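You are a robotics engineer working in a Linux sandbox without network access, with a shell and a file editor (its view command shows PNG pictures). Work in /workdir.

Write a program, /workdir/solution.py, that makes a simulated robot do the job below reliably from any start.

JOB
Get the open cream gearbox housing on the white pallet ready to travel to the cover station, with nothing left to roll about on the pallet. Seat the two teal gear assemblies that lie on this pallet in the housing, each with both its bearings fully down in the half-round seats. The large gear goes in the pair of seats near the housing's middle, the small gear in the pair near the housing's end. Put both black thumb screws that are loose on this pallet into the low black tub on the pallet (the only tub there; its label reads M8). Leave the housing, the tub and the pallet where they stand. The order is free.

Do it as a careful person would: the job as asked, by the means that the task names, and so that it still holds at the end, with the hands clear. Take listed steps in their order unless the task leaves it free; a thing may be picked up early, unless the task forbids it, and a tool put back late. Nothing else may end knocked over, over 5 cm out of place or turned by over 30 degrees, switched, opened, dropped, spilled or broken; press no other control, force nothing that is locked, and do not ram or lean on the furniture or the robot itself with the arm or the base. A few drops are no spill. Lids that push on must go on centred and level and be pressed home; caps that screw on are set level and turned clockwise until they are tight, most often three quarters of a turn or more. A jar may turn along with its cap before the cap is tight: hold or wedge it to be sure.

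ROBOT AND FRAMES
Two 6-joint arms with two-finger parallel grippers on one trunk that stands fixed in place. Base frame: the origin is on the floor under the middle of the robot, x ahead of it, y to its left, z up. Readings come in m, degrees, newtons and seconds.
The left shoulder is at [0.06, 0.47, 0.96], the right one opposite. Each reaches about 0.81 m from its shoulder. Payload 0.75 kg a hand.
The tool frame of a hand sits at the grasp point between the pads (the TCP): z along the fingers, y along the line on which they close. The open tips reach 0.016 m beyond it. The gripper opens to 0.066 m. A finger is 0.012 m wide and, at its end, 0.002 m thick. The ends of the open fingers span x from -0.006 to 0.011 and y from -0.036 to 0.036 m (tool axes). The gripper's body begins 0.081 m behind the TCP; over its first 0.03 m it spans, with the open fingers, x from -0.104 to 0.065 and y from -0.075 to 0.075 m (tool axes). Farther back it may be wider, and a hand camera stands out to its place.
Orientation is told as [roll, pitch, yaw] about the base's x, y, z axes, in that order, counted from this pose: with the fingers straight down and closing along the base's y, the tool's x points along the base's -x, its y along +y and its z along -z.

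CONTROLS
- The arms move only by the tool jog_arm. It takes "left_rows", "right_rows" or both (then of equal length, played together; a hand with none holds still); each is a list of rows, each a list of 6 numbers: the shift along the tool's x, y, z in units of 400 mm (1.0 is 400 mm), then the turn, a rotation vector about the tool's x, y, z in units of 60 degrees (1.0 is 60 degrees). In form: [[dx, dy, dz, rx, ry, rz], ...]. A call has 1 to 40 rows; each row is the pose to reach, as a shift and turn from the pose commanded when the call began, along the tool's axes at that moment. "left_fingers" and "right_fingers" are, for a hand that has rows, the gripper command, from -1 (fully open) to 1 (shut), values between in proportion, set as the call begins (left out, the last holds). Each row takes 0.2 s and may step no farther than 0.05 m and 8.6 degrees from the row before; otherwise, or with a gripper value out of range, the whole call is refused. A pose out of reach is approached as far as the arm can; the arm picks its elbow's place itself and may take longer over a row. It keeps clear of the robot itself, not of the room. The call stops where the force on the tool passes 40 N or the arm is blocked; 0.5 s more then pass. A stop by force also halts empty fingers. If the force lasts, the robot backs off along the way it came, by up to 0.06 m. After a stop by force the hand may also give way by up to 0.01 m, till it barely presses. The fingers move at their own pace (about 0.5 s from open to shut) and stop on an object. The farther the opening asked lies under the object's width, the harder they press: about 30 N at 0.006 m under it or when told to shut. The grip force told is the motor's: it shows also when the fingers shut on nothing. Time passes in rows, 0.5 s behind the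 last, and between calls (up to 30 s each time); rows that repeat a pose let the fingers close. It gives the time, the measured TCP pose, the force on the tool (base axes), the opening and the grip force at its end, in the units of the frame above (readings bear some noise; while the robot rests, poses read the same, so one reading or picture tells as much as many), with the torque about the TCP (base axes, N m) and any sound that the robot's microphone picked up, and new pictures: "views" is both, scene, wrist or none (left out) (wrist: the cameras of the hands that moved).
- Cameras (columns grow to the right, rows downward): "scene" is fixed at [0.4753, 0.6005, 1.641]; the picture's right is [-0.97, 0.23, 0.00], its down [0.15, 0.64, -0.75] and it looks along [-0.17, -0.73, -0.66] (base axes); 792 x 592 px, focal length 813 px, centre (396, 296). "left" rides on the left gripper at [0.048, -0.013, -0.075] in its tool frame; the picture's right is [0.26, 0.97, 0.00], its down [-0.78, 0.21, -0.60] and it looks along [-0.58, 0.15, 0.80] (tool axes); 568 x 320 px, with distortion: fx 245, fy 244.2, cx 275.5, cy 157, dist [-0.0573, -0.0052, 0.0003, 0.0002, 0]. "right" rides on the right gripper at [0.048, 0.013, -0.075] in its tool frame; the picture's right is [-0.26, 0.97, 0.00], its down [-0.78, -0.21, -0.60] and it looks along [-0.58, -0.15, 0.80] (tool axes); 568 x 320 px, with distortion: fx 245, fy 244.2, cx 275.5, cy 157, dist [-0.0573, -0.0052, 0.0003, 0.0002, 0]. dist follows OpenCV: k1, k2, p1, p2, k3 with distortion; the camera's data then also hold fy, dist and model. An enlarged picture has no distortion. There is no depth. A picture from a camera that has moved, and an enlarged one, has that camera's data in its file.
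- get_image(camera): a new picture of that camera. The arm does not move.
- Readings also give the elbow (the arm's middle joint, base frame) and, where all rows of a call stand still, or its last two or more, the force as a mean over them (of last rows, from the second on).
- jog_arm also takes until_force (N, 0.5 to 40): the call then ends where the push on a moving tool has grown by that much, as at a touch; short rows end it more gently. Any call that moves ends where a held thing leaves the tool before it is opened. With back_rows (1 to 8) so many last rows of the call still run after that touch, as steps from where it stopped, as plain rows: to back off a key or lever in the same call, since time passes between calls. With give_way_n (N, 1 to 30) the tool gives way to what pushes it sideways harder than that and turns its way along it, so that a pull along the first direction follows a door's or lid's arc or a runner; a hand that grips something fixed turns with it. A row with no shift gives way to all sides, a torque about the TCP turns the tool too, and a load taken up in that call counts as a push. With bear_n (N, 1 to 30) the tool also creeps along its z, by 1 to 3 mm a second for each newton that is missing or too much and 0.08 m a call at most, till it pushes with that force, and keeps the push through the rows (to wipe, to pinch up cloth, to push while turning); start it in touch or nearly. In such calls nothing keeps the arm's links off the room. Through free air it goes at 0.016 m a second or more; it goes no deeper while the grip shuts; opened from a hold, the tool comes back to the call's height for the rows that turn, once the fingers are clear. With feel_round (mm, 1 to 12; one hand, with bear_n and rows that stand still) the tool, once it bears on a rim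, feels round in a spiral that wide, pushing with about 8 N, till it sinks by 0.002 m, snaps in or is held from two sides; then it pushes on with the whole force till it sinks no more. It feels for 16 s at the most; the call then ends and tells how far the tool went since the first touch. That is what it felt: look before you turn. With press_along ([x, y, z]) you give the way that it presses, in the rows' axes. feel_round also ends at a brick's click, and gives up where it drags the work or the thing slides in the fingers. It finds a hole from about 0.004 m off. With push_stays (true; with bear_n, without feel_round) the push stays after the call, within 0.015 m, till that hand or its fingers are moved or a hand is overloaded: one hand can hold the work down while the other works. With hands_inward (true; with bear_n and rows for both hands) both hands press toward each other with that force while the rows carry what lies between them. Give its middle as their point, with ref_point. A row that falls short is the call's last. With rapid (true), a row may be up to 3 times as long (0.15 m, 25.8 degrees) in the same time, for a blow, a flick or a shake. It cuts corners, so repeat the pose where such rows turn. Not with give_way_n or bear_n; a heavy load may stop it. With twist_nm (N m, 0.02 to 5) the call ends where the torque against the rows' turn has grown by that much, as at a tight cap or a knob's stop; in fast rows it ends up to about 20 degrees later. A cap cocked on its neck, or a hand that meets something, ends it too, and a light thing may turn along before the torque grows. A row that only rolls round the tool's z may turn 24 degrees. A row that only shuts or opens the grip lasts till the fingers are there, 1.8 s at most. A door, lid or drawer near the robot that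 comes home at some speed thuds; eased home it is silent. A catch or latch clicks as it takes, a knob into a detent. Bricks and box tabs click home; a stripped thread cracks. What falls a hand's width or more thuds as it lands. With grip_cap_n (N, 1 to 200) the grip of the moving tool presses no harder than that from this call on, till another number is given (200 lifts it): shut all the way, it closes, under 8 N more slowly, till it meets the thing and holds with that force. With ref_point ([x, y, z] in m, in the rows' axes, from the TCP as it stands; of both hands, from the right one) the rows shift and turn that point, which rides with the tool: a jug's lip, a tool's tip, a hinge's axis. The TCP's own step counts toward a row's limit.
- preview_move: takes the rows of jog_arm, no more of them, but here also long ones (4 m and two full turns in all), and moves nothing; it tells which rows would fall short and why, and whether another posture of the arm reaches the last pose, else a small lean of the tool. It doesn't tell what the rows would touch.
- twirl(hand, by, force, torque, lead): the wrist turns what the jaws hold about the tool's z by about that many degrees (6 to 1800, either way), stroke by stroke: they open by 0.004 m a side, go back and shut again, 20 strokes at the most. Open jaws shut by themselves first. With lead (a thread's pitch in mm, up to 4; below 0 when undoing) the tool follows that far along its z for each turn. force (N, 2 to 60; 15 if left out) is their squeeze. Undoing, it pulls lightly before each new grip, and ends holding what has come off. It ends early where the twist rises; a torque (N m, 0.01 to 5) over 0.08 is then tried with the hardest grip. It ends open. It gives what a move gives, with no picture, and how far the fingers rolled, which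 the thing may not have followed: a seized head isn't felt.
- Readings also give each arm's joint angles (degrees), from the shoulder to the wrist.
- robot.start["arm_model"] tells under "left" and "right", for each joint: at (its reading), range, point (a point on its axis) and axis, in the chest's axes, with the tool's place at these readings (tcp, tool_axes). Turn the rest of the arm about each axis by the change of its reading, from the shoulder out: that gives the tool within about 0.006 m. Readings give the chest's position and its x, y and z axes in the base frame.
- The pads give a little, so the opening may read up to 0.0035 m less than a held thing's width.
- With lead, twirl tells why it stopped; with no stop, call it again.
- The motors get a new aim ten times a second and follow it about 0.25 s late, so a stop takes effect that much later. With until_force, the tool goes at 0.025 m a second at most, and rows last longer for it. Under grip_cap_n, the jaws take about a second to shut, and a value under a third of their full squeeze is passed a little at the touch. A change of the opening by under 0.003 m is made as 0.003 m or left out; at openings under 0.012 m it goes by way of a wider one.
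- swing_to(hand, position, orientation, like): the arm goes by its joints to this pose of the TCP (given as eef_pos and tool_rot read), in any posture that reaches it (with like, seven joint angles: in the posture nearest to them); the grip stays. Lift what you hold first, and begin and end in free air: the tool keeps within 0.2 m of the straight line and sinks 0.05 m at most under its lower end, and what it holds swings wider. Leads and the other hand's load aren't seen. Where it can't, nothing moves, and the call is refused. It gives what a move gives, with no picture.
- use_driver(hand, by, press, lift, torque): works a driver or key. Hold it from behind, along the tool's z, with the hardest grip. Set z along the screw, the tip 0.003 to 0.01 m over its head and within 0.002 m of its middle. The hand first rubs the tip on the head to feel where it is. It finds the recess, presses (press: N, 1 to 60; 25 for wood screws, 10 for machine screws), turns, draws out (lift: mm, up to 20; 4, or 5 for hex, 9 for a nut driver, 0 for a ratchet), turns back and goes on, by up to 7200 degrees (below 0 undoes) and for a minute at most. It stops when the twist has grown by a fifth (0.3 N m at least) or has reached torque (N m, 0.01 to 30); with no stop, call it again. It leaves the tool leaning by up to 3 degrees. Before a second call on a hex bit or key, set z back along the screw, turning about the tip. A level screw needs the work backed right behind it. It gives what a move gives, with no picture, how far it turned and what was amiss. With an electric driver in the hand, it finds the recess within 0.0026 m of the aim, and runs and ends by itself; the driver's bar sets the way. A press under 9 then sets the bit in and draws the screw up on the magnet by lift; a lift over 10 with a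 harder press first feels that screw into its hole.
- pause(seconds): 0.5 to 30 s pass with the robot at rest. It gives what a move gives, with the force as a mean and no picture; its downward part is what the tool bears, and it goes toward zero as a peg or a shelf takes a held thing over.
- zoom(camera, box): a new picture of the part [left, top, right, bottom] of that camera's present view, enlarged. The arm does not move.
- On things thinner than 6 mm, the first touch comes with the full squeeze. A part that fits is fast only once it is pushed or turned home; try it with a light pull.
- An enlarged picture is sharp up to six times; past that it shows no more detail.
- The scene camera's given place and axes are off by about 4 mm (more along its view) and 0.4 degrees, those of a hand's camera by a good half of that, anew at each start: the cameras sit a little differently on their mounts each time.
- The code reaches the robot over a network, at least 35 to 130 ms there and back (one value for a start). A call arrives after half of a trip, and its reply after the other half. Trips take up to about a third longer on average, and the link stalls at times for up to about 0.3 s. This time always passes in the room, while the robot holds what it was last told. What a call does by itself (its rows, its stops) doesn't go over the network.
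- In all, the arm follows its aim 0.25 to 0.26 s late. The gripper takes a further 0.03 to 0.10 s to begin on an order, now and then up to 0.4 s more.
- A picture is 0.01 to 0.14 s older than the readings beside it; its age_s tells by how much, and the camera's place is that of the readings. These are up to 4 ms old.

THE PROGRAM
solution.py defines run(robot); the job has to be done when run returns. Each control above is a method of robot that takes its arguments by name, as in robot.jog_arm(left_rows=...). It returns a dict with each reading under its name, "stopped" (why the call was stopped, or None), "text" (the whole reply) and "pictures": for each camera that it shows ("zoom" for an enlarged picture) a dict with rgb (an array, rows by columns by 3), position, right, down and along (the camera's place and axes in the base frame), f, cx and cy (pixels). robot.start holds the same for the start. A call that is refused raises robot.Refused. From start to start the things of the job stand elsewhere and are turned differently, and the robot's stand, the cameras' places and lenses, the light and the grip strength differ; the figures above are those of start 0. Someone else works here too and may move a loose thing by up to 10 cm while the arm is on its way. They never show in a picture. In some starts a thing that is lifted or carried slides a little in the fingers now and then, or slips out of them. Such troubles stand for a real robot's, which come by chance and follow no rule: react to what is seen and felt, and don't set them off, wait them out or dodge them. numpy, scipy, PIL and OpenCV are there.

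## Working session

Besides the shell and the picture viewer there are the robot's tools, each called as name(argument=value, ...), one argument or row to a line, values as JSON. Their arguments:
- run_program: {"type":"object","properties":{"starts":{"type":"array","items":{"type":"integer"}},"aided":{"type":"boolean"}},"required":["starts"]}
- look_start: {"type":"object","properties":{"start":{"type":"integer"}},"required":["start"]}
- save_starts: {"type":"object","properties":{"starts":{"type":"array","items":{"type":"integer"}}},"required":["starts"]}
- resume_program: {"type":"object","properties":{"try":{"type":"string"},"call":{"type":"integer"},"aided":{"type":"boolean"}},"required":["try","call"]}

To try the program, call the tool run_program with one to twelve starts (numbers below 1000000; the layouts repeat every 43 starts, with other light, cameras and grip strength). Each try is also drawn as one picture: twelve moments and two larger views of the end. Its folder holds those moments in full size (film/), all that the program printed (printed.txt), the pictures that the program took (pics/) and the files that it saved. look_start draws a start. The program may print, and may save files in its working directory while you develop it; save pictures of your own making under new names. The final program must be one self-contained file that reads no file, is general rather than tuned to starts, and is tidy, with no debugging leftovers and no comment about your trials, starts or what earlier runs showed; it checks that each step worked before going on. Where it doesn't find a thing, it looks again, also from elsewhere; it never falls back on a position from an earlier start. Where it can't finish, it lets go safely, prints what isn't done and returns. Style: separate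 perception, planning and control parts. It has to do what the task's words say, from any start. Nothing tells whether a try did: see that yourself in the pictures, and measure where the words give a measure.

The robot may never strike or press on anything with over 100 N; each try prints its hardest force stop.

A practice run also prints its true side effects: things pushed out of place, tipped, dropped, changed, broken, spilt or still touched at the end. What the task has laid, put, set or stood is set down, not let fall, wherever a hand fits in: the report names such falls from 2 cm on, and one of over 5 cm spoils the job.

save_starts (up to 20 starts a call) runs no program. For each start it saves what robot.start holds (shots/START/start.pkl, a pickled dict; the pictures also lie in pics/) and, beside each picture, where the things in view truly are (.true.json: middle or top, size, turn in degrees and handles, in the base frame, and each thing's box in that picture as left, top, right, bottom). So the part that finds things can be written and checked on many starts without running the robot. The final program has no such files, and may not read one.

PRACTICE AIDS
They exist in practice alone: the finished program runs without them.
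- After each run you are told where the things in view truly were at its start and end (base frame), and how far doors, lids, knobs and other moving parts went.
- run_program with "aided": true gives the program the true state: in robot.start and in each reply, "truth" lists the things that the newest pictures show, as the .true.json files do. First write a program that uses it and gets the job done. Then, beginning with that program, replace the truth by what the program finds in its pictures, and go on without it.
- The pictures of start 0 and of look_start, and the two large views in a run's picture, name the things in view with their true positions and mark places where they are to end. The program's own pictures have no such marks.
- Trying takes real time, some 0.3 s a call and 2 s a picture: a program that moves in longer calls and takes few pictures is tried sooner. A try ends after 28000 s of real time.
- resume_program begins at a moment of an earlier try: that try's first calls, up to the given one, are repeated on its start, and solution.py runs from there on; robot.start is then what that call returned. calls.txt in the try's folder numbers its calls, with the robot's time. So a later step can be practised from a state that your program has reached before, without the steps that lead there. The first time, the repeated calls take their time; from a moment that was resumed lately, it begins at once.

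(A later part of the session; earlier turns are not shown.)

run_program(
  starts=[1007,1008,1009,1010,1011,1012,1013,1014,1015,1016],
)

```text
start 1007: the program ran to its end; ended at 508 s after 221 calls; force stops 0; side effects: none; picture: runs/033_start1007/film.png
truly, at the start (base frame, m): small gear assembly middle [0.423, 0.228, 0.944], turned 180.0 degrees; near housing's input seat top [0.395, 0.007, 0.974], turned 180.0 degrees; large gear assembly middle [0.573, 0.203, 0.966], turned 180.0 degrees; near housing's output seat top [0.395, 0.073, 0.974], turned 180.0 degrees; thumb screw middle [0.334, 0.214, 0.937], turned 54.0 degrees; parts tub middle [0.58, 0.088, 0.946], turned -157.0 degrees; thumb screw middle [0.298, -0.054, 0.937], turned -54.0 degrees; gearbox cover middle [0.414, -0.618, 1.029], turned -180.0 degrees; input shaft middle [0.427, 0.228, 0.944], turned to -0.0 degrees (shut 0.0, open 360.0); gearbox housing middle [0.414, -0.618, 0.959], turned 180.0 degrees; track roller middle [0.31, -0.474, 0.88], turned to -0.0 degrees (shut 0.0, open 360.0); track roller middle [0.31, -0.428, 0.88], turned to 0.0 degrees (shut 0.0, open 360.0); track roller middle [0.31, 0.254, 0.88], turned to 0.0 degrees (shut 0.0, open 360.0); gearbox housing middle [0.395, 0.06, 0.959], turned 180.0 degrees; track roller middle [0.31, -0.383, 0.88], turned to 0.0 degrees (shut 0.0, open 360.0); track roller middle [0.31, 0.3, 0.88], turned to 0.0 degrees (shut 0.0, open 360.0)
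truly, at the end (base frame, m): small gear assembly middle [0.39, 0.009, 0.998], turned 180.0 degrees; near housing's input seat top [0.392, 0.009, 0.974], turned 180.0 degrees; large gear assembly middle [0.393, 0.075, 0.998], turned 180.0 degrees; near housing's output seat top [0.392, 0.075, 0.974], turned 180.0 degrees; thumb screw middle [0.593, 0.061, 0.941], turned 29.0 degrees; parts tub middle [0.582, 0.097, 0.946], turned -158.0 degrees; thumb screw middle [0.558, 0.071, 0.933], turned -21.0 degrees; gearbox cover middle [0.414, -0.618, 1.029], turned -180.0 degrees; gearbox housing middle [0.414, -0.618, 0.959], turned 180.0 degrees; track roller middle [0.31, -0.474, 0.88], turned to -0.0 degrees (shut 0.0, open 360.0); track roller middle [0.31, -0.428, 0.88], turned to 0.0 degrees (shut 0.0, open 360.0); track roller middle [0.31, -0.383, 0.88], turned to 0.0 degrees (shut 0.0, open 360.0); workpiece pallet middle [0.473, -0.628, 0.907], turned 180.0 degrees; track roller middle [0.31, 0.345, 0.88], turned to 0.0 degrees (shut 0.0, open 360.0); track roller middle [0.31, -0.838, 0.88], turned to 0.0 degrees (shut 0.0, open 360.0); track roller middle [0.31, -0.337, 0.88], turned to 0.0 degrees (shut 0.0, open 360.0)
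truly, parts that move: input shaft turns from 0 (shut) to 360 (open) degrees: -0 at the start, -1.1 to 69.9 on the way, 69.9 at the end; track roller turns from 0 (shut) to 360 (open) degrees: -0 at the start, -0 to -0 on the way, -0 at the end; track roller turns from 0 (shut) to 360 (open) degrees: 0 at the start, 0 to 0 on the way, 0 at the end; track roller turns from 0 (shut) to 360 (open) degrees: 0 at the start, -2.8 to 13.4 on the way, 9.4 at the end; track roller turns from 0 (shut) to 360 (open) degrees: 0 at the start, 0 to 0 on the way, 0 at the end; track roller turns from 0 (shut) to 360 (open) degrees: 0 at the start, 0 to 0 on the way, 0 at the end; track roller turns from 0 (shut) to 360 (open) degrees: 0 at the start, 0 to 0 on the way, 0 at the end; track roller turns from 0 (shut) to 360 (open) degrees: 0 at the start, 0 to 0 on the way, 0 at the end
Setback: the thumb screw is not where it was.
Setback: the thumb screw is not where it was.
Setback: the thumb screw is not where it was.
Setback: the thumb screw is not where it was.
Both gears are seated, and both screws are in the tub.

start 1008: the program ran to its end; ended at 411 s after 203 calls; force stops 0; side effects: none; picture: runs/033_start1008/film.png
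truly, at the start (base frame, m): small gear assembly middle [0.423, 0.127, 0.944], turned 180.0 degrees; near housing's input seat top [0.395, -0.093, 0.974], turned 180.0 degrees; large gear assembly middle [0.573, 0.102, 0.966], turned 180.0 degrees; near housing's output seat top [0.395, -0.027, 0.974], turned 180.0 degrees; thumb screw middle [0.321, 0.152, 0.937], turned -152.0 degrees; parts tub middle [0.575, -0.127, 0.946], turned -100.0 degrees; thumb screw middle [0.386, -0.172, 0.937], turned -131.0 degrees; gearbox housing middle [0.395, -0.041, 0.959], turned 180.0 degrees; input shaft middle [0.427, 0.127, 0.944], turned to -0.0 degrees (shut 0.0, open 360.0); track roller middle [0.31, 0.154, 0.88], turned to 0.0 degrees (shut 0.0, open 360.0); track roller middle [0.31, -0.165, 0.88], turned to 0.0 degrees (shut 0.0, open 360.0); track roller middle [0.31, 0.199, 0.88], turned to 0.0 degrees (shut 0.0, open 360.0); track roller middle [0.31, -0.21, 0.88], turned to 0.0 degrees (shut 0.0, open 360.0); track roller middle [0.31, 0.245, 0.88], turned to 0.0 degrees (shut 0.0, open 360.0); track roller middle [0.31, -0.256, 0.88], turned to 0.0 degrees (shut 0.0, open 360.0); workpiece pallet middle [0.473, -0.008, 0.907], turned 180.0 degrees
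truly, at the end (base frame, m): small gear assembly middle [0.387, -0.088, 0.998], turned 179.0 degrees; near housing's input seat top [0.387, -0.088, 0.974], turned 179.0 degrees; large gear assembly middle [0.388, -0.021, 0.998], turned 179.0 degrees; near housing's output seat top [0.389, -0.022, 0.974], turned 179.0 degrees; thumb screw middle [0.593, -0.112, 0.931], turned -169.0 degrees; parts tub middle [0.575, -0.125, 0.946], turned -100.0 degrees; thumb screw middle [0.573, -0.135, 0.933], turned 175.0 degrees; gearbox cover middle [0.414, -0.719, 1.029], turned 180.0 degrees; track roller middle [0.31, -0.574, 0.88], turned to -0.0 degrees (shut 0.0, open 360.0); track roller middle [0.31, -0.529, 0.88], turned to 0.0 degrees (shut 0.0, open 360.0); track roller middle [0.31, -0.483, 0.88], turned to 0.0 degrees (shut 0.0, open 360.0); gearbox housing middle [0.414, -0.719, 0.959], turned 180.0 degrees; track roller middle [0.31, -0.438, 0.88], turned to 0.0 degrees (shut 0.0, open 360.0); track roller middle [0.31, -0.392, 0.88], turned to 0.0 degrees (shut 0.0, open 360.0); track roller middle [0.31, -0.347, 0.88], turned to 0.0 degrees (shut 0.0, open 360.0); workpiece pallet middle [0.473, -0.728, 0.907], turned 180.0 degrees
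truly, parts that move: input shaft turns from 0 (shut) to 360 (open) degrees: -0 at the start, -0 to 87.3 on the way, 87.3 at the end; track roller turns from 0 (shut) to 360 (open) degrees: 0 at the start, -0.1 to 12.7 on the way, 8.6 at the end; track roller turns from 0 (shut) to 360 (open) degrees: 0 at the start, 0 to 0 on the way, 0 at the end; track roller turns from 0 (shut) to 360 (open) degrees: 0 at the start, 0 to 0 on the way, 0 at the end; track roller turns from 0 (shut) to 360 (open) degrees: 0 at the start, 0 to 0 on the way, 0 at the end; track roller turns from 0 (shut) to 360 (open) degrees: 0 at the start, 0 to 0 on the way, 0 at the end; track roller turns from 0 (shut) to 360 (open) degrees: 0 at the start, 0 to 0 on the way, 0 at the end; track roller turns from 0 (shut) to 360 (open) degrees: 0 at the start, 0 to 0 on the way, 0 at the end
Both gears are seated, and both screws are in the tub.

start 1009: the program ran to its end; ended at 345 s after 170 calls; force stops 0; side effects: none; picture: runs/033_start1009/film.png
truly, at the start (base frame, m): small gear assembly middle [0.473, 0.178, 0.944], turned 180.0 degrees; near housing's input seat top [0.445, -0.043, 0.974], turned 180.0 degrees; large gear assembly middle [0.623, 0.153, 0.966], turned 180.0 degrees; near housing's output seat top [0.445, 0.023, 0.974], turned 180.0 degrees; thumb screw middle [0.349, 0.042, 0.937], turned 146.0 degrees; parts tub middle [0.626, -0.008, 0.946], turned 127.0 degrees; thumb screw middle [0.353, -0.041, 0.937], turned -55.0 degrees; track roller middle [0.36, -0.478, 0.88], turned to 0.0 degrees (shut 0.0, open 360.0); track roller middle [0.36, -0.433, 0.88], turned to 0.0 degrees (shut 0.0, open 360.0); gearbox cover middle [0.464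, -0.668, 1.029], turned -180.0 degrees; track roller middle [0.36, -0.524, 0.88], turned to -0.0 degrees (shut 0.0, open 360.0); gearbox housing middle [0.445, 0.01, 0.959], turned 180.0 degrees; track roller middle [0.36, -0.387, 0.88], turned to 0.0 degrees (shut 0.0, open 360.0); track roller middle [0.36, 0.204, 0.88], turned to 0.0 degrees (shut 0.0, open 360.0); input shaft middle [0.477, 0.178, 0.944], turned to -0.0 degrees (shut 0.0, open 360.0); track roller middle [0.36, -0.342, 0.88], turned to 0.0 degrees (shut 0.0, open 360.0)
truly, at the end (base frame, m): small gear assembly middle [0.441, -0.05, 0.998], turned -180.0 degrees; near housing's input seat top [0.443, -0.05, 0.974], turned -180.0 degrees; large gear assembly middle [0.441, 0.016, 0.998], turned -180.0 degrees; near housing's output seat top [0.443, 0.016, 0.974], turned -180.0 degrees; thumb screw middle [0.629, -0.037, 0.931], turned 159.0 degrees; parts tub middle [0.622, -0.014, 0.946], turned 127.0 degrees; thumb screw middle [0.593, 0.027, 0.94], turned -103.0 degrees; gearbox cover middle [0.464, -0.668, 1.029], turned -180.0 degrees; track roller middle [0.36, -0.524, 0.88], turned to -0.0 degrees (shut 0.0, open 360.0); gearbox housing middle [0.464, -0.668, 0.959], turned 180.0 degrees; track roller middle [0.36, -0.478, 0.88], turned to 0.0 degrees (shut 0.0, open 360.0); track roller middle [0.36, -0.433, 0.88], turned to 0.0 degrees (shut 0.0, open 360.0); track roller middle [0.36, -0.387, 0.88], turned to 0.0 degrees (shut 0.0, open 360.0); track roller middle [0.36, -0.342, 0.88], turned to 0.0 degrees (shut 0.0, open 360.0); workpiece pallet middle [0.523, -0.678, 0.907], turned 180.0 degrees; track roller middle [0.36, -0.296, 0.88], turned to 0.0 degrees (shut 0.0, open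 360.0)
truly, parts that move: track roller turns from 0 (shut) to 360 (open) degrees: 0 at the start, 0 to 0 on the way, 0 at the end; track roller turns from 0 (shut) to 360 (open) degrees: 0 at the start, 0 to 0 on the way, 0 at the end; track roller turns from 0 (shut) to 360 (open) degrees: -0 at the start, -0 to -0 on the way, -0 at the end; track roller turns from 0 (shut) to 360 (open) degrees: 0 at the start, 0 to 0 on the way, 0 at the end; track roller turns from 0 (shut) to 360 (open) degrees: 0 at the start, -33.7 to 0 on the way, -31.1 at the end; input shaft turns from 0 (shut) to 360 (open) degrees: -0 at the start, -2.7 to 44.5 on the way, 44.5 at the end; track roller turns from 0 (shut) to 360 (open) degrees: 0 at the start, 0 to 0 on the way, 0 at the end; track roller turns from 0 (shut) to 360 (open) degrees: 0 at the start, 0 to 0 on the way, 0 at the end
Both gears are seated, and both screws are in the tub.

start 1010: the program ran to its end; ended at 338 s after 163 calls; force stops 0; side effects: thumb screw was let fall 3 cm into its place; picture: runs/033_start1010/film.png
truly, at the start (base frame, m): small gear assembly middle [0.473, 0.178, 0.944], turned 180.0 degrees; near housing's input seat top [0.445, -0.043, 0.974], turned 180.0 degrees; large gear assembly middle [0.623, 0.153, 0.966], turned 180.0 degrees; near housing's output seat top [0.445, 0.023, 0.974], turned 180.0 degrees; thumb screw middle [0.386, 0.197, 0.937], turned 106.0 degrees; parts tub middle [0.612, 0.03, 0.946], turned -152.0 degrees; thumb screw middle [0.379, -0.122, 0.937], turned -16.0 degrees; gearbox housing middle [0.445, 0.01, 0.959], turned 180.0 degrees; track roller middle [0.36, -0.114, 0.88], turned to 0.0 degrees (shut 0.0, open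 360.0); track roller middle [0.36, -0.16, 0.88], turned to 0.0 degrees (shut 0.0, open 360.0); input shaft middle [0.477, 0.178, 0.944], turned to -0.0 degrees (shut 0.0, open 360.0); track roller middle [0.36, 0.204, 0.88], turned to 0.0 degrees (shut 0.0, open 360.0); track roller middle [0.36, -0.205, 0.88], turned to 0.0 degrees (shut 0.0, open 360.0); track roller middle [0.36, 0.25, 0.88], turned to 0.0 degrees (shut 0.0, open 360.0); track roller middle [0.36, -0.251, 0.88], turned to 0.0 degrees (shut 0.0, open 360.0); track roller middle [0.36, 0.295, 0.88], turned to 0.0 degrees (shut 0.0, open 360.0)
truly, at the end (base frame, m): small gear assembly middle [0.443, -0.043, 0.998], turned -180.0 degrees; near housing's input seat top [0.443, -0.043, 0.974], turned -180.0 degrees; large gear assembly middle [0.444, 0.023, 0.998], turned 0.0 degrees; near housing's output seat top [0.443, 0.023, 0.974], turned -180.0 degrees; thumb screw middle [0.594, 0.005, 0.933], turned 16.0 degrees; parts tub middle [0.612, 0.03, 0.946], turned -152.0 degrees; thumb screw middle [0.608, -0.001, 0.941], turned -49.0 degrees; gearbox cover middle [0.464, -0.668, 1.029], turned -180.0 degrees; track roller middle [0.36, -0.524, 0.88], turned to -0.0 degrees (shut 0.0, open 360.0); track roller middle [0.36, -0.478, 0.88], turned to 0.0 degrees (shut 0.0, open 360.0); gearbox housing middle [0.464, -0.668, 0.959], turned 180.0 degrees; track roller middle [0.36, -0.433, 0.88], turned to 0.0 degrees (shut 0.0, open 360.0); track roller middle [0.36, -0.387, 0.88], turned to 0.0 degrees (shut 0.0, open 360.0); track roller middle [0.36, -0.342, 0.88], turned to 0.0 degrees (shut 0.0, open 360.0); workpiece pallet middle [0.523, -0.678, 0.907], turned 180.0 degrees; track roller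 middle [0.36, -0.296, 0.88], turned to 0.0 degrees (shut 0.0, open 360.0)
truly, parts that move: track roller turns from 0 (shut) to 360 (open) degrees: 0 at the start, 0 to 0 on the way, 0 at the end; track roller turns from 0 (shut) to 360 (open) degrees: 0 at the start, 0 to 0 on the way, 0 at the end; input shaft turns from 0 (shut) to 360 (open) degrees: -0 at the start, -4.6 to 46.2 on the way, 46.2 at the end; track roller turns from 0 (shut) to 360 (open) degrees: 0 at the start, -1 to 1.6 on the way, 0.6 at the end; track roller turns from 0 (shut) to 360 (open) degrees: 0 at the start, 0 to 0 on the way, 0 at the end; track roller turns from 0 (shut) to 360 (open) degrees: 0 at the start, 0 to 0 on the way, 0 at the end; track roller turns from 0 (shut) to 360 (open) degrees: 0 at the start, 0 to 0 on the way, 0 at the end; track roller turns from 0 (shut) to 360 (open) degrees: 0 at the start, 0 to 0 on the way, 0 at the end
Both gears are seated, and both screws are in the tub.

start 1011: the program ran to its end; ended at 368 s after 166 calls; force stops 0; side effects: none; picture: runs/033_start1011/film.png
truly, at the start (base frame, m): small gear assembly middle [0.423, 0.128, 0.944], turned 180.0 degrees; near housing's input seat top [0.395, -0.093, 0.974], turned 180.0 degrees; large gear assembly middle [0.573, 0.103, 0.966], turned 180.0 degrees; near housing's output seat top [0.395, -0.027, 0.974], turned 180.0 degrees; thumb screw middle [0.345, 0.15, 0.937], turned -8.0 degrees; parts tub middle [0.587, -0.064, 0.946], turned -108.0 degrees; thumb screw middle [0.371, -0.173, 0.937], turned -94.0 degrees; gearbox housing middle [0.395, -0.04, 0.959], turned 180.0 degrees; input shaft middle [0.427, 0.128, 0.944], turned to -0.0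 degrees (shut 0.0, open 360.0); track roller middle [0.31, 0.154, 0.88], turned to 0.0 degrees (shut 0.0, open 360.0); track roller middle [0.31, -0.164, 0.88], turned to 0.0 degrees (shut 0.0, open 360.0); track roller middle [0.31, 0.2, 0.88], turned to 0.0 degrees (shut 0.0, open 360.0); track roller middle [0.31, -0.21, 0.88], turned to 0.0 degrees (shut 0.0, open 360.0); track roller middle [0.31, 0.245, 0.88], turned to 0.0 degrees (shut 0.0, open 360.0); track roller middle [0.31, -0.255, 0.88], turned to 0.0 degrees (shut 0.0, open 360.0); workpiece pallet middle [0.473, -0.007, 0.907], turned 180.0 degrees
truly, at the end (base frame, m): small gear assembly middle [0.394, -0.092, 0.998], turned 180.0 degrees; near housing's input seat top [0.394, -0.092, 0.974], turned 180.0 degrees; large gear assembly middle [0.394, -0.027, 0.998], turned 180.0 degrees; near housing's output seat top [0.394, -0.026, 0.974], turned 180.0 degrees; thumb screw middle [0.6, -0.064, 0.941], turned -120.0 degrees; parts tub middle [0.587, -0.064, 0.946], turned -108.0 degrees; thumb screw middle [0.581, -0.087, 0.941], turned 51.0 degrees; gearbox cover middle [0.414, -0.718, 1.029], turned -180.0 degrees; track roller middle [0.31, -0.574, 0.88], turned to -0.0 degrees (shut 0.0, open 360.0); track roller middle [0.31, -0.528, 0.88], turned to 0.0 degrees (shut 0.0, open 360.0); track roller middle [0.31, -0.483, 0.88], turned to 0.0 degrees (shut 0.0, open 360.0); gearbox housing middle [0.414, -0.718, 0.959], turned 180.0 degrees; track roller middle [0.31, -0.437, 0.88], turned to 0.0 degrees (shut 0.0, open 360.0); track roller middle [0.31, -0.392, 0.88], turned to 0.0 degrees (shut 0.0, open 360.0); track roller middle [0.31, -0.346, 0.88], turned to 0.0 degrees (shut 0.0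, open 360.0); workpiece pallet middle [0.473, -0.728, 0.907], turned 180.0 degrees
truly, parts that move: input shaft turns from 0 (shut) to 360 (open) degrees: -0 at the start, -11.8 to -0 on the way, -11.8 at the end; track roller turns from 0 (shut) to 360 (open) degrees: 0 at the start, 0 to 17.9 on the way, 11.4 at the end; track roller turns from 0 (shut) to 360 (open) degrees: 0 at the start, 0 to 0 on the way, 0 at the end; track roller turns from 0 (shut) to 360 (open) degrees: 0 at the start, 0 to 0 on the way, 0 at the end; track roller turns from 0 (shut) to 360 (open) degrees: 0 at the start, 0 to 0 on the way, 0 at the end; track roller turns from 0 (shut) to 360 (open) degrees: 0 at the start, 0 to 0 on the way, 0 at the end; track roller turns from 0 (shut) to 360 (open) degrees: 0 at the start, 0 to 0 on the way, 0 at the end; track roller turns from 0 (shut) to 360 (open) degrees: 0 at the start, 0 to 0 on the way, 0 at the end
Setback: the thumb screw is not where it was.
Both gears are seated, and both screws are in the tub.

start 1012: the program ran to its end; ended at 339 s after 151 calls; force stops 0; side effects: none; picture: runs/033_start1012/film.png
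truly, at the start (base frame, m): small gear assembly middle [0.423, 0.128, 0.944], turned 180.0 degrees; near housing's input seat top [0.395, -0.093, 0.974], turned 180.0 degrees; large gear assembly middle [0.573, 0.103, 0.966], turned 180.0 degrees; near housing's output seat top [0.395, -0.027, 0.974], turned 180.0 degrees; thumb screw middle [0.321, 0.12, 0.937], turned -155.0 degrees; parts tub middle [0.551, -0.036, 0.946], turned 105.0 degrees; thumb screw middle [0.295, -0.147, 0.937], turned 103.0 degrees; input shaft middle [0.427, 0.128, 0.944], turned to -0.0 degrees (shut 0.0, open 360.0); gearbox housing middle [0.395, -0.04, 0.959], turned 180.0 degrees; track roller middle [0.31, 0.154, 0.88], turned to 0.0 degrees (shut 0.0, open 360.0); track roller middle [0.31, 0.2, 0.88], turned to 0.0 degrees (shut 0.0, open 360.0); track roller middle [0.31, 0.245, 0.88], turned to 0.0 degrees (shut 0.0, open 360.0); track roller middle [0.31, -0.164, 0.88], turned to 0.0 degrees (shut 0.0, open 360.0); track roller middle [0.31, -0.21, 0.88], turned to 0.0 degrees (shut 0.0, open 360.0); track roller middle [0.31, -0.255, 0.88], turned to 0.0 degrees (shut 0.0, open 360.0); output shaft middle [0.572, 0.103, 0.966], turned to 0.0 degrees (shut 0.0, open 360.0)
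truly, at the end (base frame, m): small gear assembly middle [0.396, -0.093, 0.998], turned -180.0 degrees; near housing's input seat top [0.395, -0.093, 0.974], turned -180.0 degrees; large gear assembly middle [0.394, -0.027, 0.998], turned -180.0 degrees; near housing's output seat top [0.395, -0.027, 0.974], turned -180.0 degrees; thumb screw middle [0.566, -0.072, 0.931], turned -162.0 degrees; parts tub middle [0.551, -0.036, 0.946], turned 105.0 degrees; thumb screw middle [0.57, -0.026, 0.931], turned 150.0 degrees; gearbox cover middle [0.414, -0.718, 1.029], turned -180.0 degrees; track roller middle [0.31, -0.574, 0.88], turned to -0.0 degrees (shut 0.0, open 360.0); track roller middle [0.31, -0.528, 0.88], turned to 0.0 degrees (shut 0.0, open 360.0); track roller middle [0.31, -0.483, 0.88], turned to 0.0 degrees (shut 0.0, open 360.0); gearbox housing middle [0.414, -0.718, 0.959], turned 180.0 degrees; track roller middle [0.31, -0.437, 0.88], turned to 0.0 degrees (shut 0.0, open 360.0); track roller middle [0.31, -0.392, 0.88], turned to 0.0 degrees (shut 0.0, open 360.0); track roller middle [0.31, -0.346, 0.88], turned to 0.0 degrees (shut 0.0, open 360.0); workpiece pallet middle [0.473, -0.728, 0.907], turned 180.0 degrees
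truly, parts that move: input shaft turns from 0 (shut) to 360 (open) degrees: -0 at the start, -12.5 to 32.8 on the way, 32.8 at the end; track roller turns from 0 (shut) to 360 (open) degrees: 0 at the start, -1.5 to 0.8 on the way, 0.8 at the end; track roller turns from 0 (shut) to 360 (open) degrees: 0 at the start, 0 to 0 on the way, 0 at the end; track roller turns from 0 (shut) to 360 (open) degrees: 0 at the start, 0 to 0 on the way, 0 at the end; track roller turns from 0 (shut) to 360 (open) degrees: 0 at the start, 0 to 0 on the way, 0 at the end; track roller turns from 0 (shut) to 360 (open) degrees: 0 at the start, 0 to 0 on the way, 0 at the end; track roller turns from 0 (shut) to 360 (open) degrees: 0 at the start, 0 to 0 on the way, 0 at the end; output shaft turns from 0 (shut) to 360 (open) degrees: 0 at the start, 0 to 5.1 on the way, 5.1 at the end
Both gears are seated, and both screws are in the tub.

start 1013: the program ran to its end; ended at 410 s after 185 calls; force stops 0; side effects: none; picture: runs/033_start1013/film.png
truly, at the start (base frame, m): small gear assembly middle [0.423, 0.127, 0.944], turned 180.0 degrees; near housing's input seat top [0.395, -0.093, 0.974], turned 180.0 degrees; large gear assembly middle [0.573, 0.102, 0.966], turned 180.0 degrees; near housing's output seat top [0.395, -0.027, 0.974], turned 180.0 degrees; thumb screw middle [0.339, 0.108, 0.937], turned 109.0 degrees; parts tub middle [0.582, -0.053, 0.946], turned -55.0 degrees; thumb screw middle [0.296, -0.149, 0.937], turned 127.0 degrees; gearbox housing middle [0.395, -0.041, 0.959], turned 180.0 degrees; input shaft middle [0.427, 0.127, 0.944], turned to -0.0 degrees (shut 0.0, open 360.0); track roller middle [0.31, 0.154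, 0.88], turned to 0.0 degrees (shut 0.0, open 360.0); track roller middle [0.31, -0.165, 0.88], turned to 0.0 degrees (shut 0.0, open 360.0); track roller middle [0.31, 0.199, 0.88], turned to 0.0 degrees (shut 0.0, open 360.0); track roller middle [0.31, -0.21, 0.88], turned to 0.0 degrees (shut 0.0, open 360.0); track roller middle [0.31, 0.245, 0.88], turned to 0.0 degrees (shut 0.0, open 360.0); track roller middle [0.31, -0.256, 0.88], turned to 0.0 degrees (shut 0.0, open 360.0); track roller middle [0.31, -0.301, 0.88], turned to 0.0 degrees (shut 0.0, open 360.0)
truly, at the end (base frame, m): small gear assembly middle [0.391, -0.087, 0.998], turned 180.0 degrees; near housing's input seat top [0.391, -0.087, 0.974], turned 180.0 degrees; large gear assembly middle [0.389, -0.021, 0.998], turned 180.0 degrees; near housing's output seat top [0.391, -0.021, 0.974], turned 180.0 degrees; thumb screw middle [0.596, -0.044, 0.933], turned 120.0 degrees; parts tub middle [0.581, -0.049, 0.946], turned -55.0 degrees; thumb screw middle [0.6, -0.028, 0.941], turned 170.0 degrees; gearbox cover middle [0.414, -0.719, 1.029], turned 180.0 degrees; track roller middle [0.31, -0.574, 0.88], turned to -0.0 degrees (shut 0.0, open 360.0); track roller middle [0.31, -0.529, 0.88], turned to 0.0 degrees (shut 0.0, open 360.0); track roller middle [0.31, -0.483, 0.88], turned to 0.0 degrees (shut 0.0, open 360.0); gearbox housing middle [0.414, -0.719, 0.959], turned 180.0 degrees; track roller middle [0.31, -0.438, 0.88], turned to 0.0 degrees (shut 0.0, open 360.0); track roller middle [0.31, -0.392, 0.88], turned to 0.0 degrees (shut 0.0, open 360.0); track roller middle [0.31, -0.347, 0.88], turned to 0.0 degrees (shut 0.0, open 360.0); workpiece pallet middle [0.473,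 -0.728, 0.907], turned 180.0 degrees
truly, parts that move: input shaft turns from 0 (shut) to 360 (open) degrees: -0 at the start, -20.6 to 2.7 on the way, -20.5 at the end; track roller turns from 0 (shut) to 360 (open) degrees: 0 at the start, 0 to 33.3 on the way, 21.8 at the end; track roller turns from 0 (shut) to 360 (open) degrees: 0 at the start, 0 to 0 on the way, 0 at the end; track roller turns from 0 (shut) to 360 (open) degrees: 0 at the start, 0 to 0 on the way, 0 at the end; track roller turns from 0 (shut) to 360 (open) degrees: 0 at the start, 0 to 0 on the way, 0 at the end; track roller turns from 0 (shut) to 360 (open) degrees: 0 at the start, 0 to 0 on the way, 0 at the end; track roller turns from 0 (shut) to 360 (open) degrees: 0 at the start, 0 to 0 on the way, 0 at the end; track roller turns from 0 (shut) to 360 (open) degrees: 0 at the start, 0 to 0 on the way, 0 at the end
Setback: the thumb screw is not where it was.
Both gears are seated, and both screws are in the tub.

start 1014: the program ran to its end; ended at 284 s after 142 calls; force stops 0; side effects: none; picture: runs/033_start1014/film.png
truly, at the start (base frame, m): small gear assembly middle [0.473, 0.178, 0.944], turned 180.0 degrees; near housing's input seat top [0.445, -0.043, 0.974], turned 180.0 degrees; large gear assembly middle [0.623, 0.153, 0.966], turned 180.0 degrees; near housing's output seat top [0.445, 0.023, 0.974], turned 180.0 degrees; thumb screw middle [0.368, 0.201, 0.937], turned 28.0 degrees; parts tub middle [0.621, -0.04, 0.946], turned 62.0 degrees; thumb screw middle [0.407, -0.122, 0.937], turned 87.0 degrees; track roller middle [0.36, -0.478, 0.88], turned to 0.0 degrees (shut 0.0, open 360.0); gearbox cover middle [0.464,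 -0.668, 1.029], turned -180.0 degrees; track roller middle [0.36, -0.433, 0.88], turned to 0.0 degrees (shut 0.0, open 360.0); track roller middle [0.36, -0.524, 0.88], turned to -0.0 degrees (shut 0.0, open 360.0); track roller middle [0.36, -0.387, 0.88], turned to 0.0 degrees (shut 0.0, open 360.0); track roller middle [0.36, -0.342, 0.88], turned to 0.0 degrees (shut 0.0, open 360.0); gearbox housing middle [0.464, -0.668, 0.959], turned 180.0 degrees; track roller middle [0.36, -0.296, 0.88], turned to 0.0 degrees (shut 0.0, open 360.0); track roller middle [0.36, -0.251, 0.88], turned to 0.0 degrees (shut 0.0, open 360.0)
truly, at the end (base frame, m): small gear assembly middle [0.444, -0.045, 0.998], turned -180.0 degrees; near housing's input seat top [0.446, -0.045, 0.974], turned -180.0 degrees; large gear assembly middle [0.446, 0.021, 0.998], turned -180.0 degrees; near housing's output seat top [0.446, 0.021, 0.974], turned -180.0 degrees; thumb screw middle [0.639, -0.04, 0.931], turned -27.0 degrees; parts tub middle [0.621, -0.042, 0.946], turned 62.0 degrees; thumb screw middle [0.617, -0.046, 0.933], turned 141.0 degrees; gearbox cover middle [0.464, -0.668, 1.029], turned -180.0 degrees; track roller middle [0.36, -0.524, 0.88], turned to -0.0 degrees (shut 0.0, open 360.0); track roller middle [0.36, -0.478, 0.88], turned to 0.0 degrees (shut 0.0, open 360.0); gearbox housing middle [0.464, -0.668, 0.959], turned 180.0 degrees; track roller middle [0.36, -0.433, 0.88], turned to 0.0 degrees (shut 0.0, open 360.0); track roller middle [0.36, -0.387, 0.88], turned to 0.0 degrees (shut 0.0, open 360.0); track roller middle [0.36, -0.342, 0.88], turned to 0.0 degrees (shut 0.0, open 360.0); workpiece pallet middle [0.523, -0.678, 0.907], turned 180.0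 degrees; track roller middle [0.36, 0.295, 0.88], turned to 0.0 degrees (shut 0.0, open 360.0)
truly, parts that move: track roller turns from 0 (shut) to 360 (open) degrees: 0 at the start, 0 to 0 on the way, 0 at the end; track roller turns from 0 (shut) to 360 (open) degrees: 0 at the start, 0 to 0 on the way, 0 at the end; track roller turns from 0 (shut) to 360 (open) degrees: -0 at the start, -0 to -0 on the way, -0 at the end; track roller turns from 0 (shut) to 360 (open) degrees: 0 at the start, 0 to 0 on the way, 0 at the end; track roller turns from 0 (shut) to 360 (open) degrees: 0 at the start, 0 to 0 on the way, 0 at the end; track roller turns from 0 (shut) to 360 (open) degrees: 0 at the start, 0 to 0 on the way, 0 at the end; track roller turns from 0 (shut) to 360 (open) degrees: 0 at the start, 0 to 0 on the way, 0 at the end; track roller turns from 0 (shut) to 360 (open) degrees: 0 at the start, 0 to 0 on the way, 0 at the end
Both gears are seated, and both screws are in the tub.

start 1015: the program ran to its end; ended at 341 s after 164 calls; force stops 0; side effects: none; picture: runs/033_start1015/film.png
truly, at the start (base frame, m): small gear assembly middle [0.473, 0.278, 0.944], turned 180.0 degrees; near housing's input seat top [0.445, 0.057, 0.974], turned 180.0 degrees; large gear assembly middle [0.623, 0.253, 0.966], turned 180.0 degrees; near housing's output seat top [0.445, 0.123, 0.974], turned 180.0 degrees; thumb screw middle [0.365, 0.244, 0.937], turned -2.0 degrees; parts tub middle [0.622, 0.113, 0.946], turned 48.0 degrees; thumb screw middle [0.352, 0.043, 0.937], turned 140.0 degrees; gearbox cover middle [0.464, -0.568, 1.029], turned -180.0 degrees; gearbox housing middle [0.464, -0.568, 0.959], turned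 180.0 degrees; gearbox housing middle [0.445, 0.11, 0.959], turned 180.0 degrees; track roller middle [0.36, -0.424, 0.88], turned to -0.0 degrees (shut 0.0, open 360.0); input shaft middle [0.477, 0.278, 0.944], turned to -0.0 degrees (shut 0.0, open 360.0); track roller middle [0.36, -0.378, 0.88], turned to 0.0 degrees (shut 0.0, open 360.0); track roller middle [0.36, 0.304, 0.88], turned to 0.0 degrees (shut 0.0, open 360.0); track roller middle [0.36, -0.333, 0.88], turned to 0.0 degrees (shut 0.0, open 360.0); track roller middle [0.36, 0.35, 0.88], turned to 0.0 degrees (shut 0.0, open 360.0)
truly, at the end (base frame, m): small gear assembly middle [0.444, 0.055, 0.998], turned 180.0 degrees; near housing's input seat top [0.444, 0.055, 0.974], turned 180.0 degrees; large gear assembly middle [0.444, 0.121, 0.998], turned 0.0 degrees; near housing's output seat top [0.444, 0.121, 0.974], turned 180.0 degrees; thumb screw middle [0.641, 0.092, 0.938], turned -54.0 degrees; parts tub middle [0.622, 0.111, 0.946], turned 48.0 degrees; thumb screw middle [0.623, 0.108, 0.941], turned -7.0 degrees; gearbox cover middle [0.464, -0.568, 1.029], turned -180.0 degrees; gearbox housing middle [0.464, -0.568, 0.959], turned 180.0 degrees; track roller middle [0.36, -0.424, 0.88], turned to -0.0 degrees (shut 0.0, open 360.0); track roller middle [0.36, -0.788, 0.88], turned to 0.0 degrees (shut 0.0, open 360.0); track roller middle [0.36, 0.395, 0.88], turned to 0.0 degrees (shut 0.0, open 360.0); track roller middle [0.36, -0.378, 0.88], turned to 0.0 degrees (shut 0.0, open 360.0); workpiece pallet middle [0.523, -0.578, 0.907], turned 180.0 degrees; track roller middle [0.36, 0.35, 0.88], turned to 0.0 degrees (shut 0.0, open 360.0); track roller middle [0.36, -0.833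, 0.88], turned to 0.0 degrees (shut 0.0, open 360.0)
truly, parts that move: track roller turns from 0 (shut) to 360 (open) degrees: -0 at the start, -0 to -0 on the way, -0 at the end; input shaft turns from 0 (shut) to 360 (open) degrees: -0 at the start, -24.5 to 14.5 on the way, 14.5 at the end; track roller turns from 0 (shut) to 360 (open) degrees: 0 at the start, 0 to 0 on the way, 0 at the end; track roller turns from 0 (shut) to 360 (open) degrees: 0 at the start, -6.8 to 0 on the way, -6.8 at the end; track roller turns from 0 (shut) to 360 (open) degrees: 0 at the start, 0 to 0 on the way, 0 at the end; track roller turns from 0 (shut) to 360 (open) degrees: 0 at the start, 0 to 0 on the way, 0 at the end; track roller turns from 0 (shut) to 360 (open) degrees: 0 at the start, 0 to 0 on the way, 0 at the end; track roller turns from 0 (shut) to 360 (open) degrees: 0 at the start, 0 to 0 on the way, 0 at the end
Both gears are seated, and both screws are in the tub.

start 1016: the program ran to its end; ended at 305 s after 156 calls; force stops 0; side effects: none; picture: runs/033_start1016/film.png
truly, at the start (base frame, m): small gear assembly middle [0.423, 0.127, 0.944], turned 180.0 degrees; near housing's input seat top [0.395, -0.093, 0.974], turned 180.0 degrees; large gear assembly middle [0.573, 0.102, 0.966], turned 180.0 degrees; near housing's output seat top [0.395, -0.027, 0.974], turned 180.0 degrees; thumb screw middle [0.302, 0.028, 0.937], turned -40.0 degrees; parts tub middle [0.574, -0.114, 0.946], turned 72.0 degrees; thumb screw middle [0.295, -0.141, 0.937], turned 132.0 degrees; gearbox housing middle [0.395, -0.041, 0.959], turned 180.0 degrees; input shaft middle [0.427, 0.127, 0.944], turned to -0.0 degrees (shut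 0.0, open 360.0); track roller middle [0.31, -0.165, 0.88], turned to 0.0 degrees (shut 0.0, open 360.0); track roller middle [0.31, 0.154, 0.88], turned to 0.0 degrees (shut 0.0, open 360.0); track roller middle [0.31, -0.21, 0.88], turned to 0.0 degrees (shut 0.0, open 360.0); track roller middle [0.31, 0.199, 0.88], turned to 0.0 degrees (shut 0.0, open 360.0); track roller middle [0.31, -0.256, 0.88], turned to 0.0 degrees (shut 0.0, open 360.0); track roller middle [0.31, 0.245, 0.88], turned to 0.0 degrees (shut 0.0, open 360.0); track roller middle [0.31, -0.301, 0.88], turned to 0.0 degrees (shut 0.0, open 360.0)
truly, at the end (base frame, m): small gear assembly middle [0.394, -0.094, 0.998], turned -179.0 degrees; near housing's input seat top [0.394, -0.094, 0.974], turned -179.0 degrees; large gear assembly middle [0.393, -0.028, 0.998], turned -179.0 degrees; thumb screw middle [0.571, -0.135, 0.941], turned 24.0 degrees; parts tub middle [0.574, -0.116, 0.946], turned 72.0 degrees; thumb screw middle [0.561, -0.159, 0.931], turned 171.0 degrees; gearbox cover middle [0.414, -0.719, 1.029], turned 180.0 degrees; track roller middle [0.31, -0.574, 0.88], turned to -0.0 degrees (shut 0.0, open 360.0); track roller middle [0.31, -0.529, 0.88], turned to 0.0 degrees (shut 0.0, open 360.0); track roller middle [0.31, -0.483, 0.88], turned to 0.0 degrees (shut 0.0, open 360.0); gearbox housing middle [0.414, -0.719, 0.959], turned 180.0 degrees; track roller middle [0.31, -0.438, 0.88], turned to 0.0 degrees (shut 0.0, open 360.0); track roller middle [0.31, -0.392, 0.88], turned to 0.0 degrees (shut 0.0, open 360.0); track roller middle [0.31, -0.347, 0.88], turned to 0.0 degrees (shut 0.0, open 360.0); workpiece pallet middle [0.473, -0.728, 0.907], turned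 180.0 degrees; track roller middle [0.31, -0.301, 0.88], turned to 0.0 degrees (shut 0.0, open 360.0)
truly, parts that move: input shaft turns from 0 (shut) to 360 (open) degrees: -0 at the start, -1.4 to 47.3 on the way, 47.3 at the end; track roller turns from 0 (shut) to 360 (open) degrees: 0 at the start, 0 to 0 on the way, 0 at the end; track roller turns from 0 (shut) to 360 (open) degrees: 0 at the start, -6.4 to 0 on the way, -6.4 at the end; track roller turns from 0 (shut) to 360 (open) degrees: 0 at the start, 0 to 0 on the way, 0 at the end; track roller turns from 0 (shut) to 360 (open) degrees: 0 at the start, 0 to 0 on the way, 0 at the end; track roller turns from 0 (shut) to 360 (open) degrees: 0 at the start, 0 to 0 on the way, 0 at the end; track roller turns from 0 (shut) to 360 (open) degrees: 0 at the start, 0 to 0 on the way, 0 at the end; track roller turns from 0 (shut) to 360 (open) degrees: 0 at the start, 0 to 0 on the way, 0 at the end
Both gears are seated, and both screws are in the tub.
```

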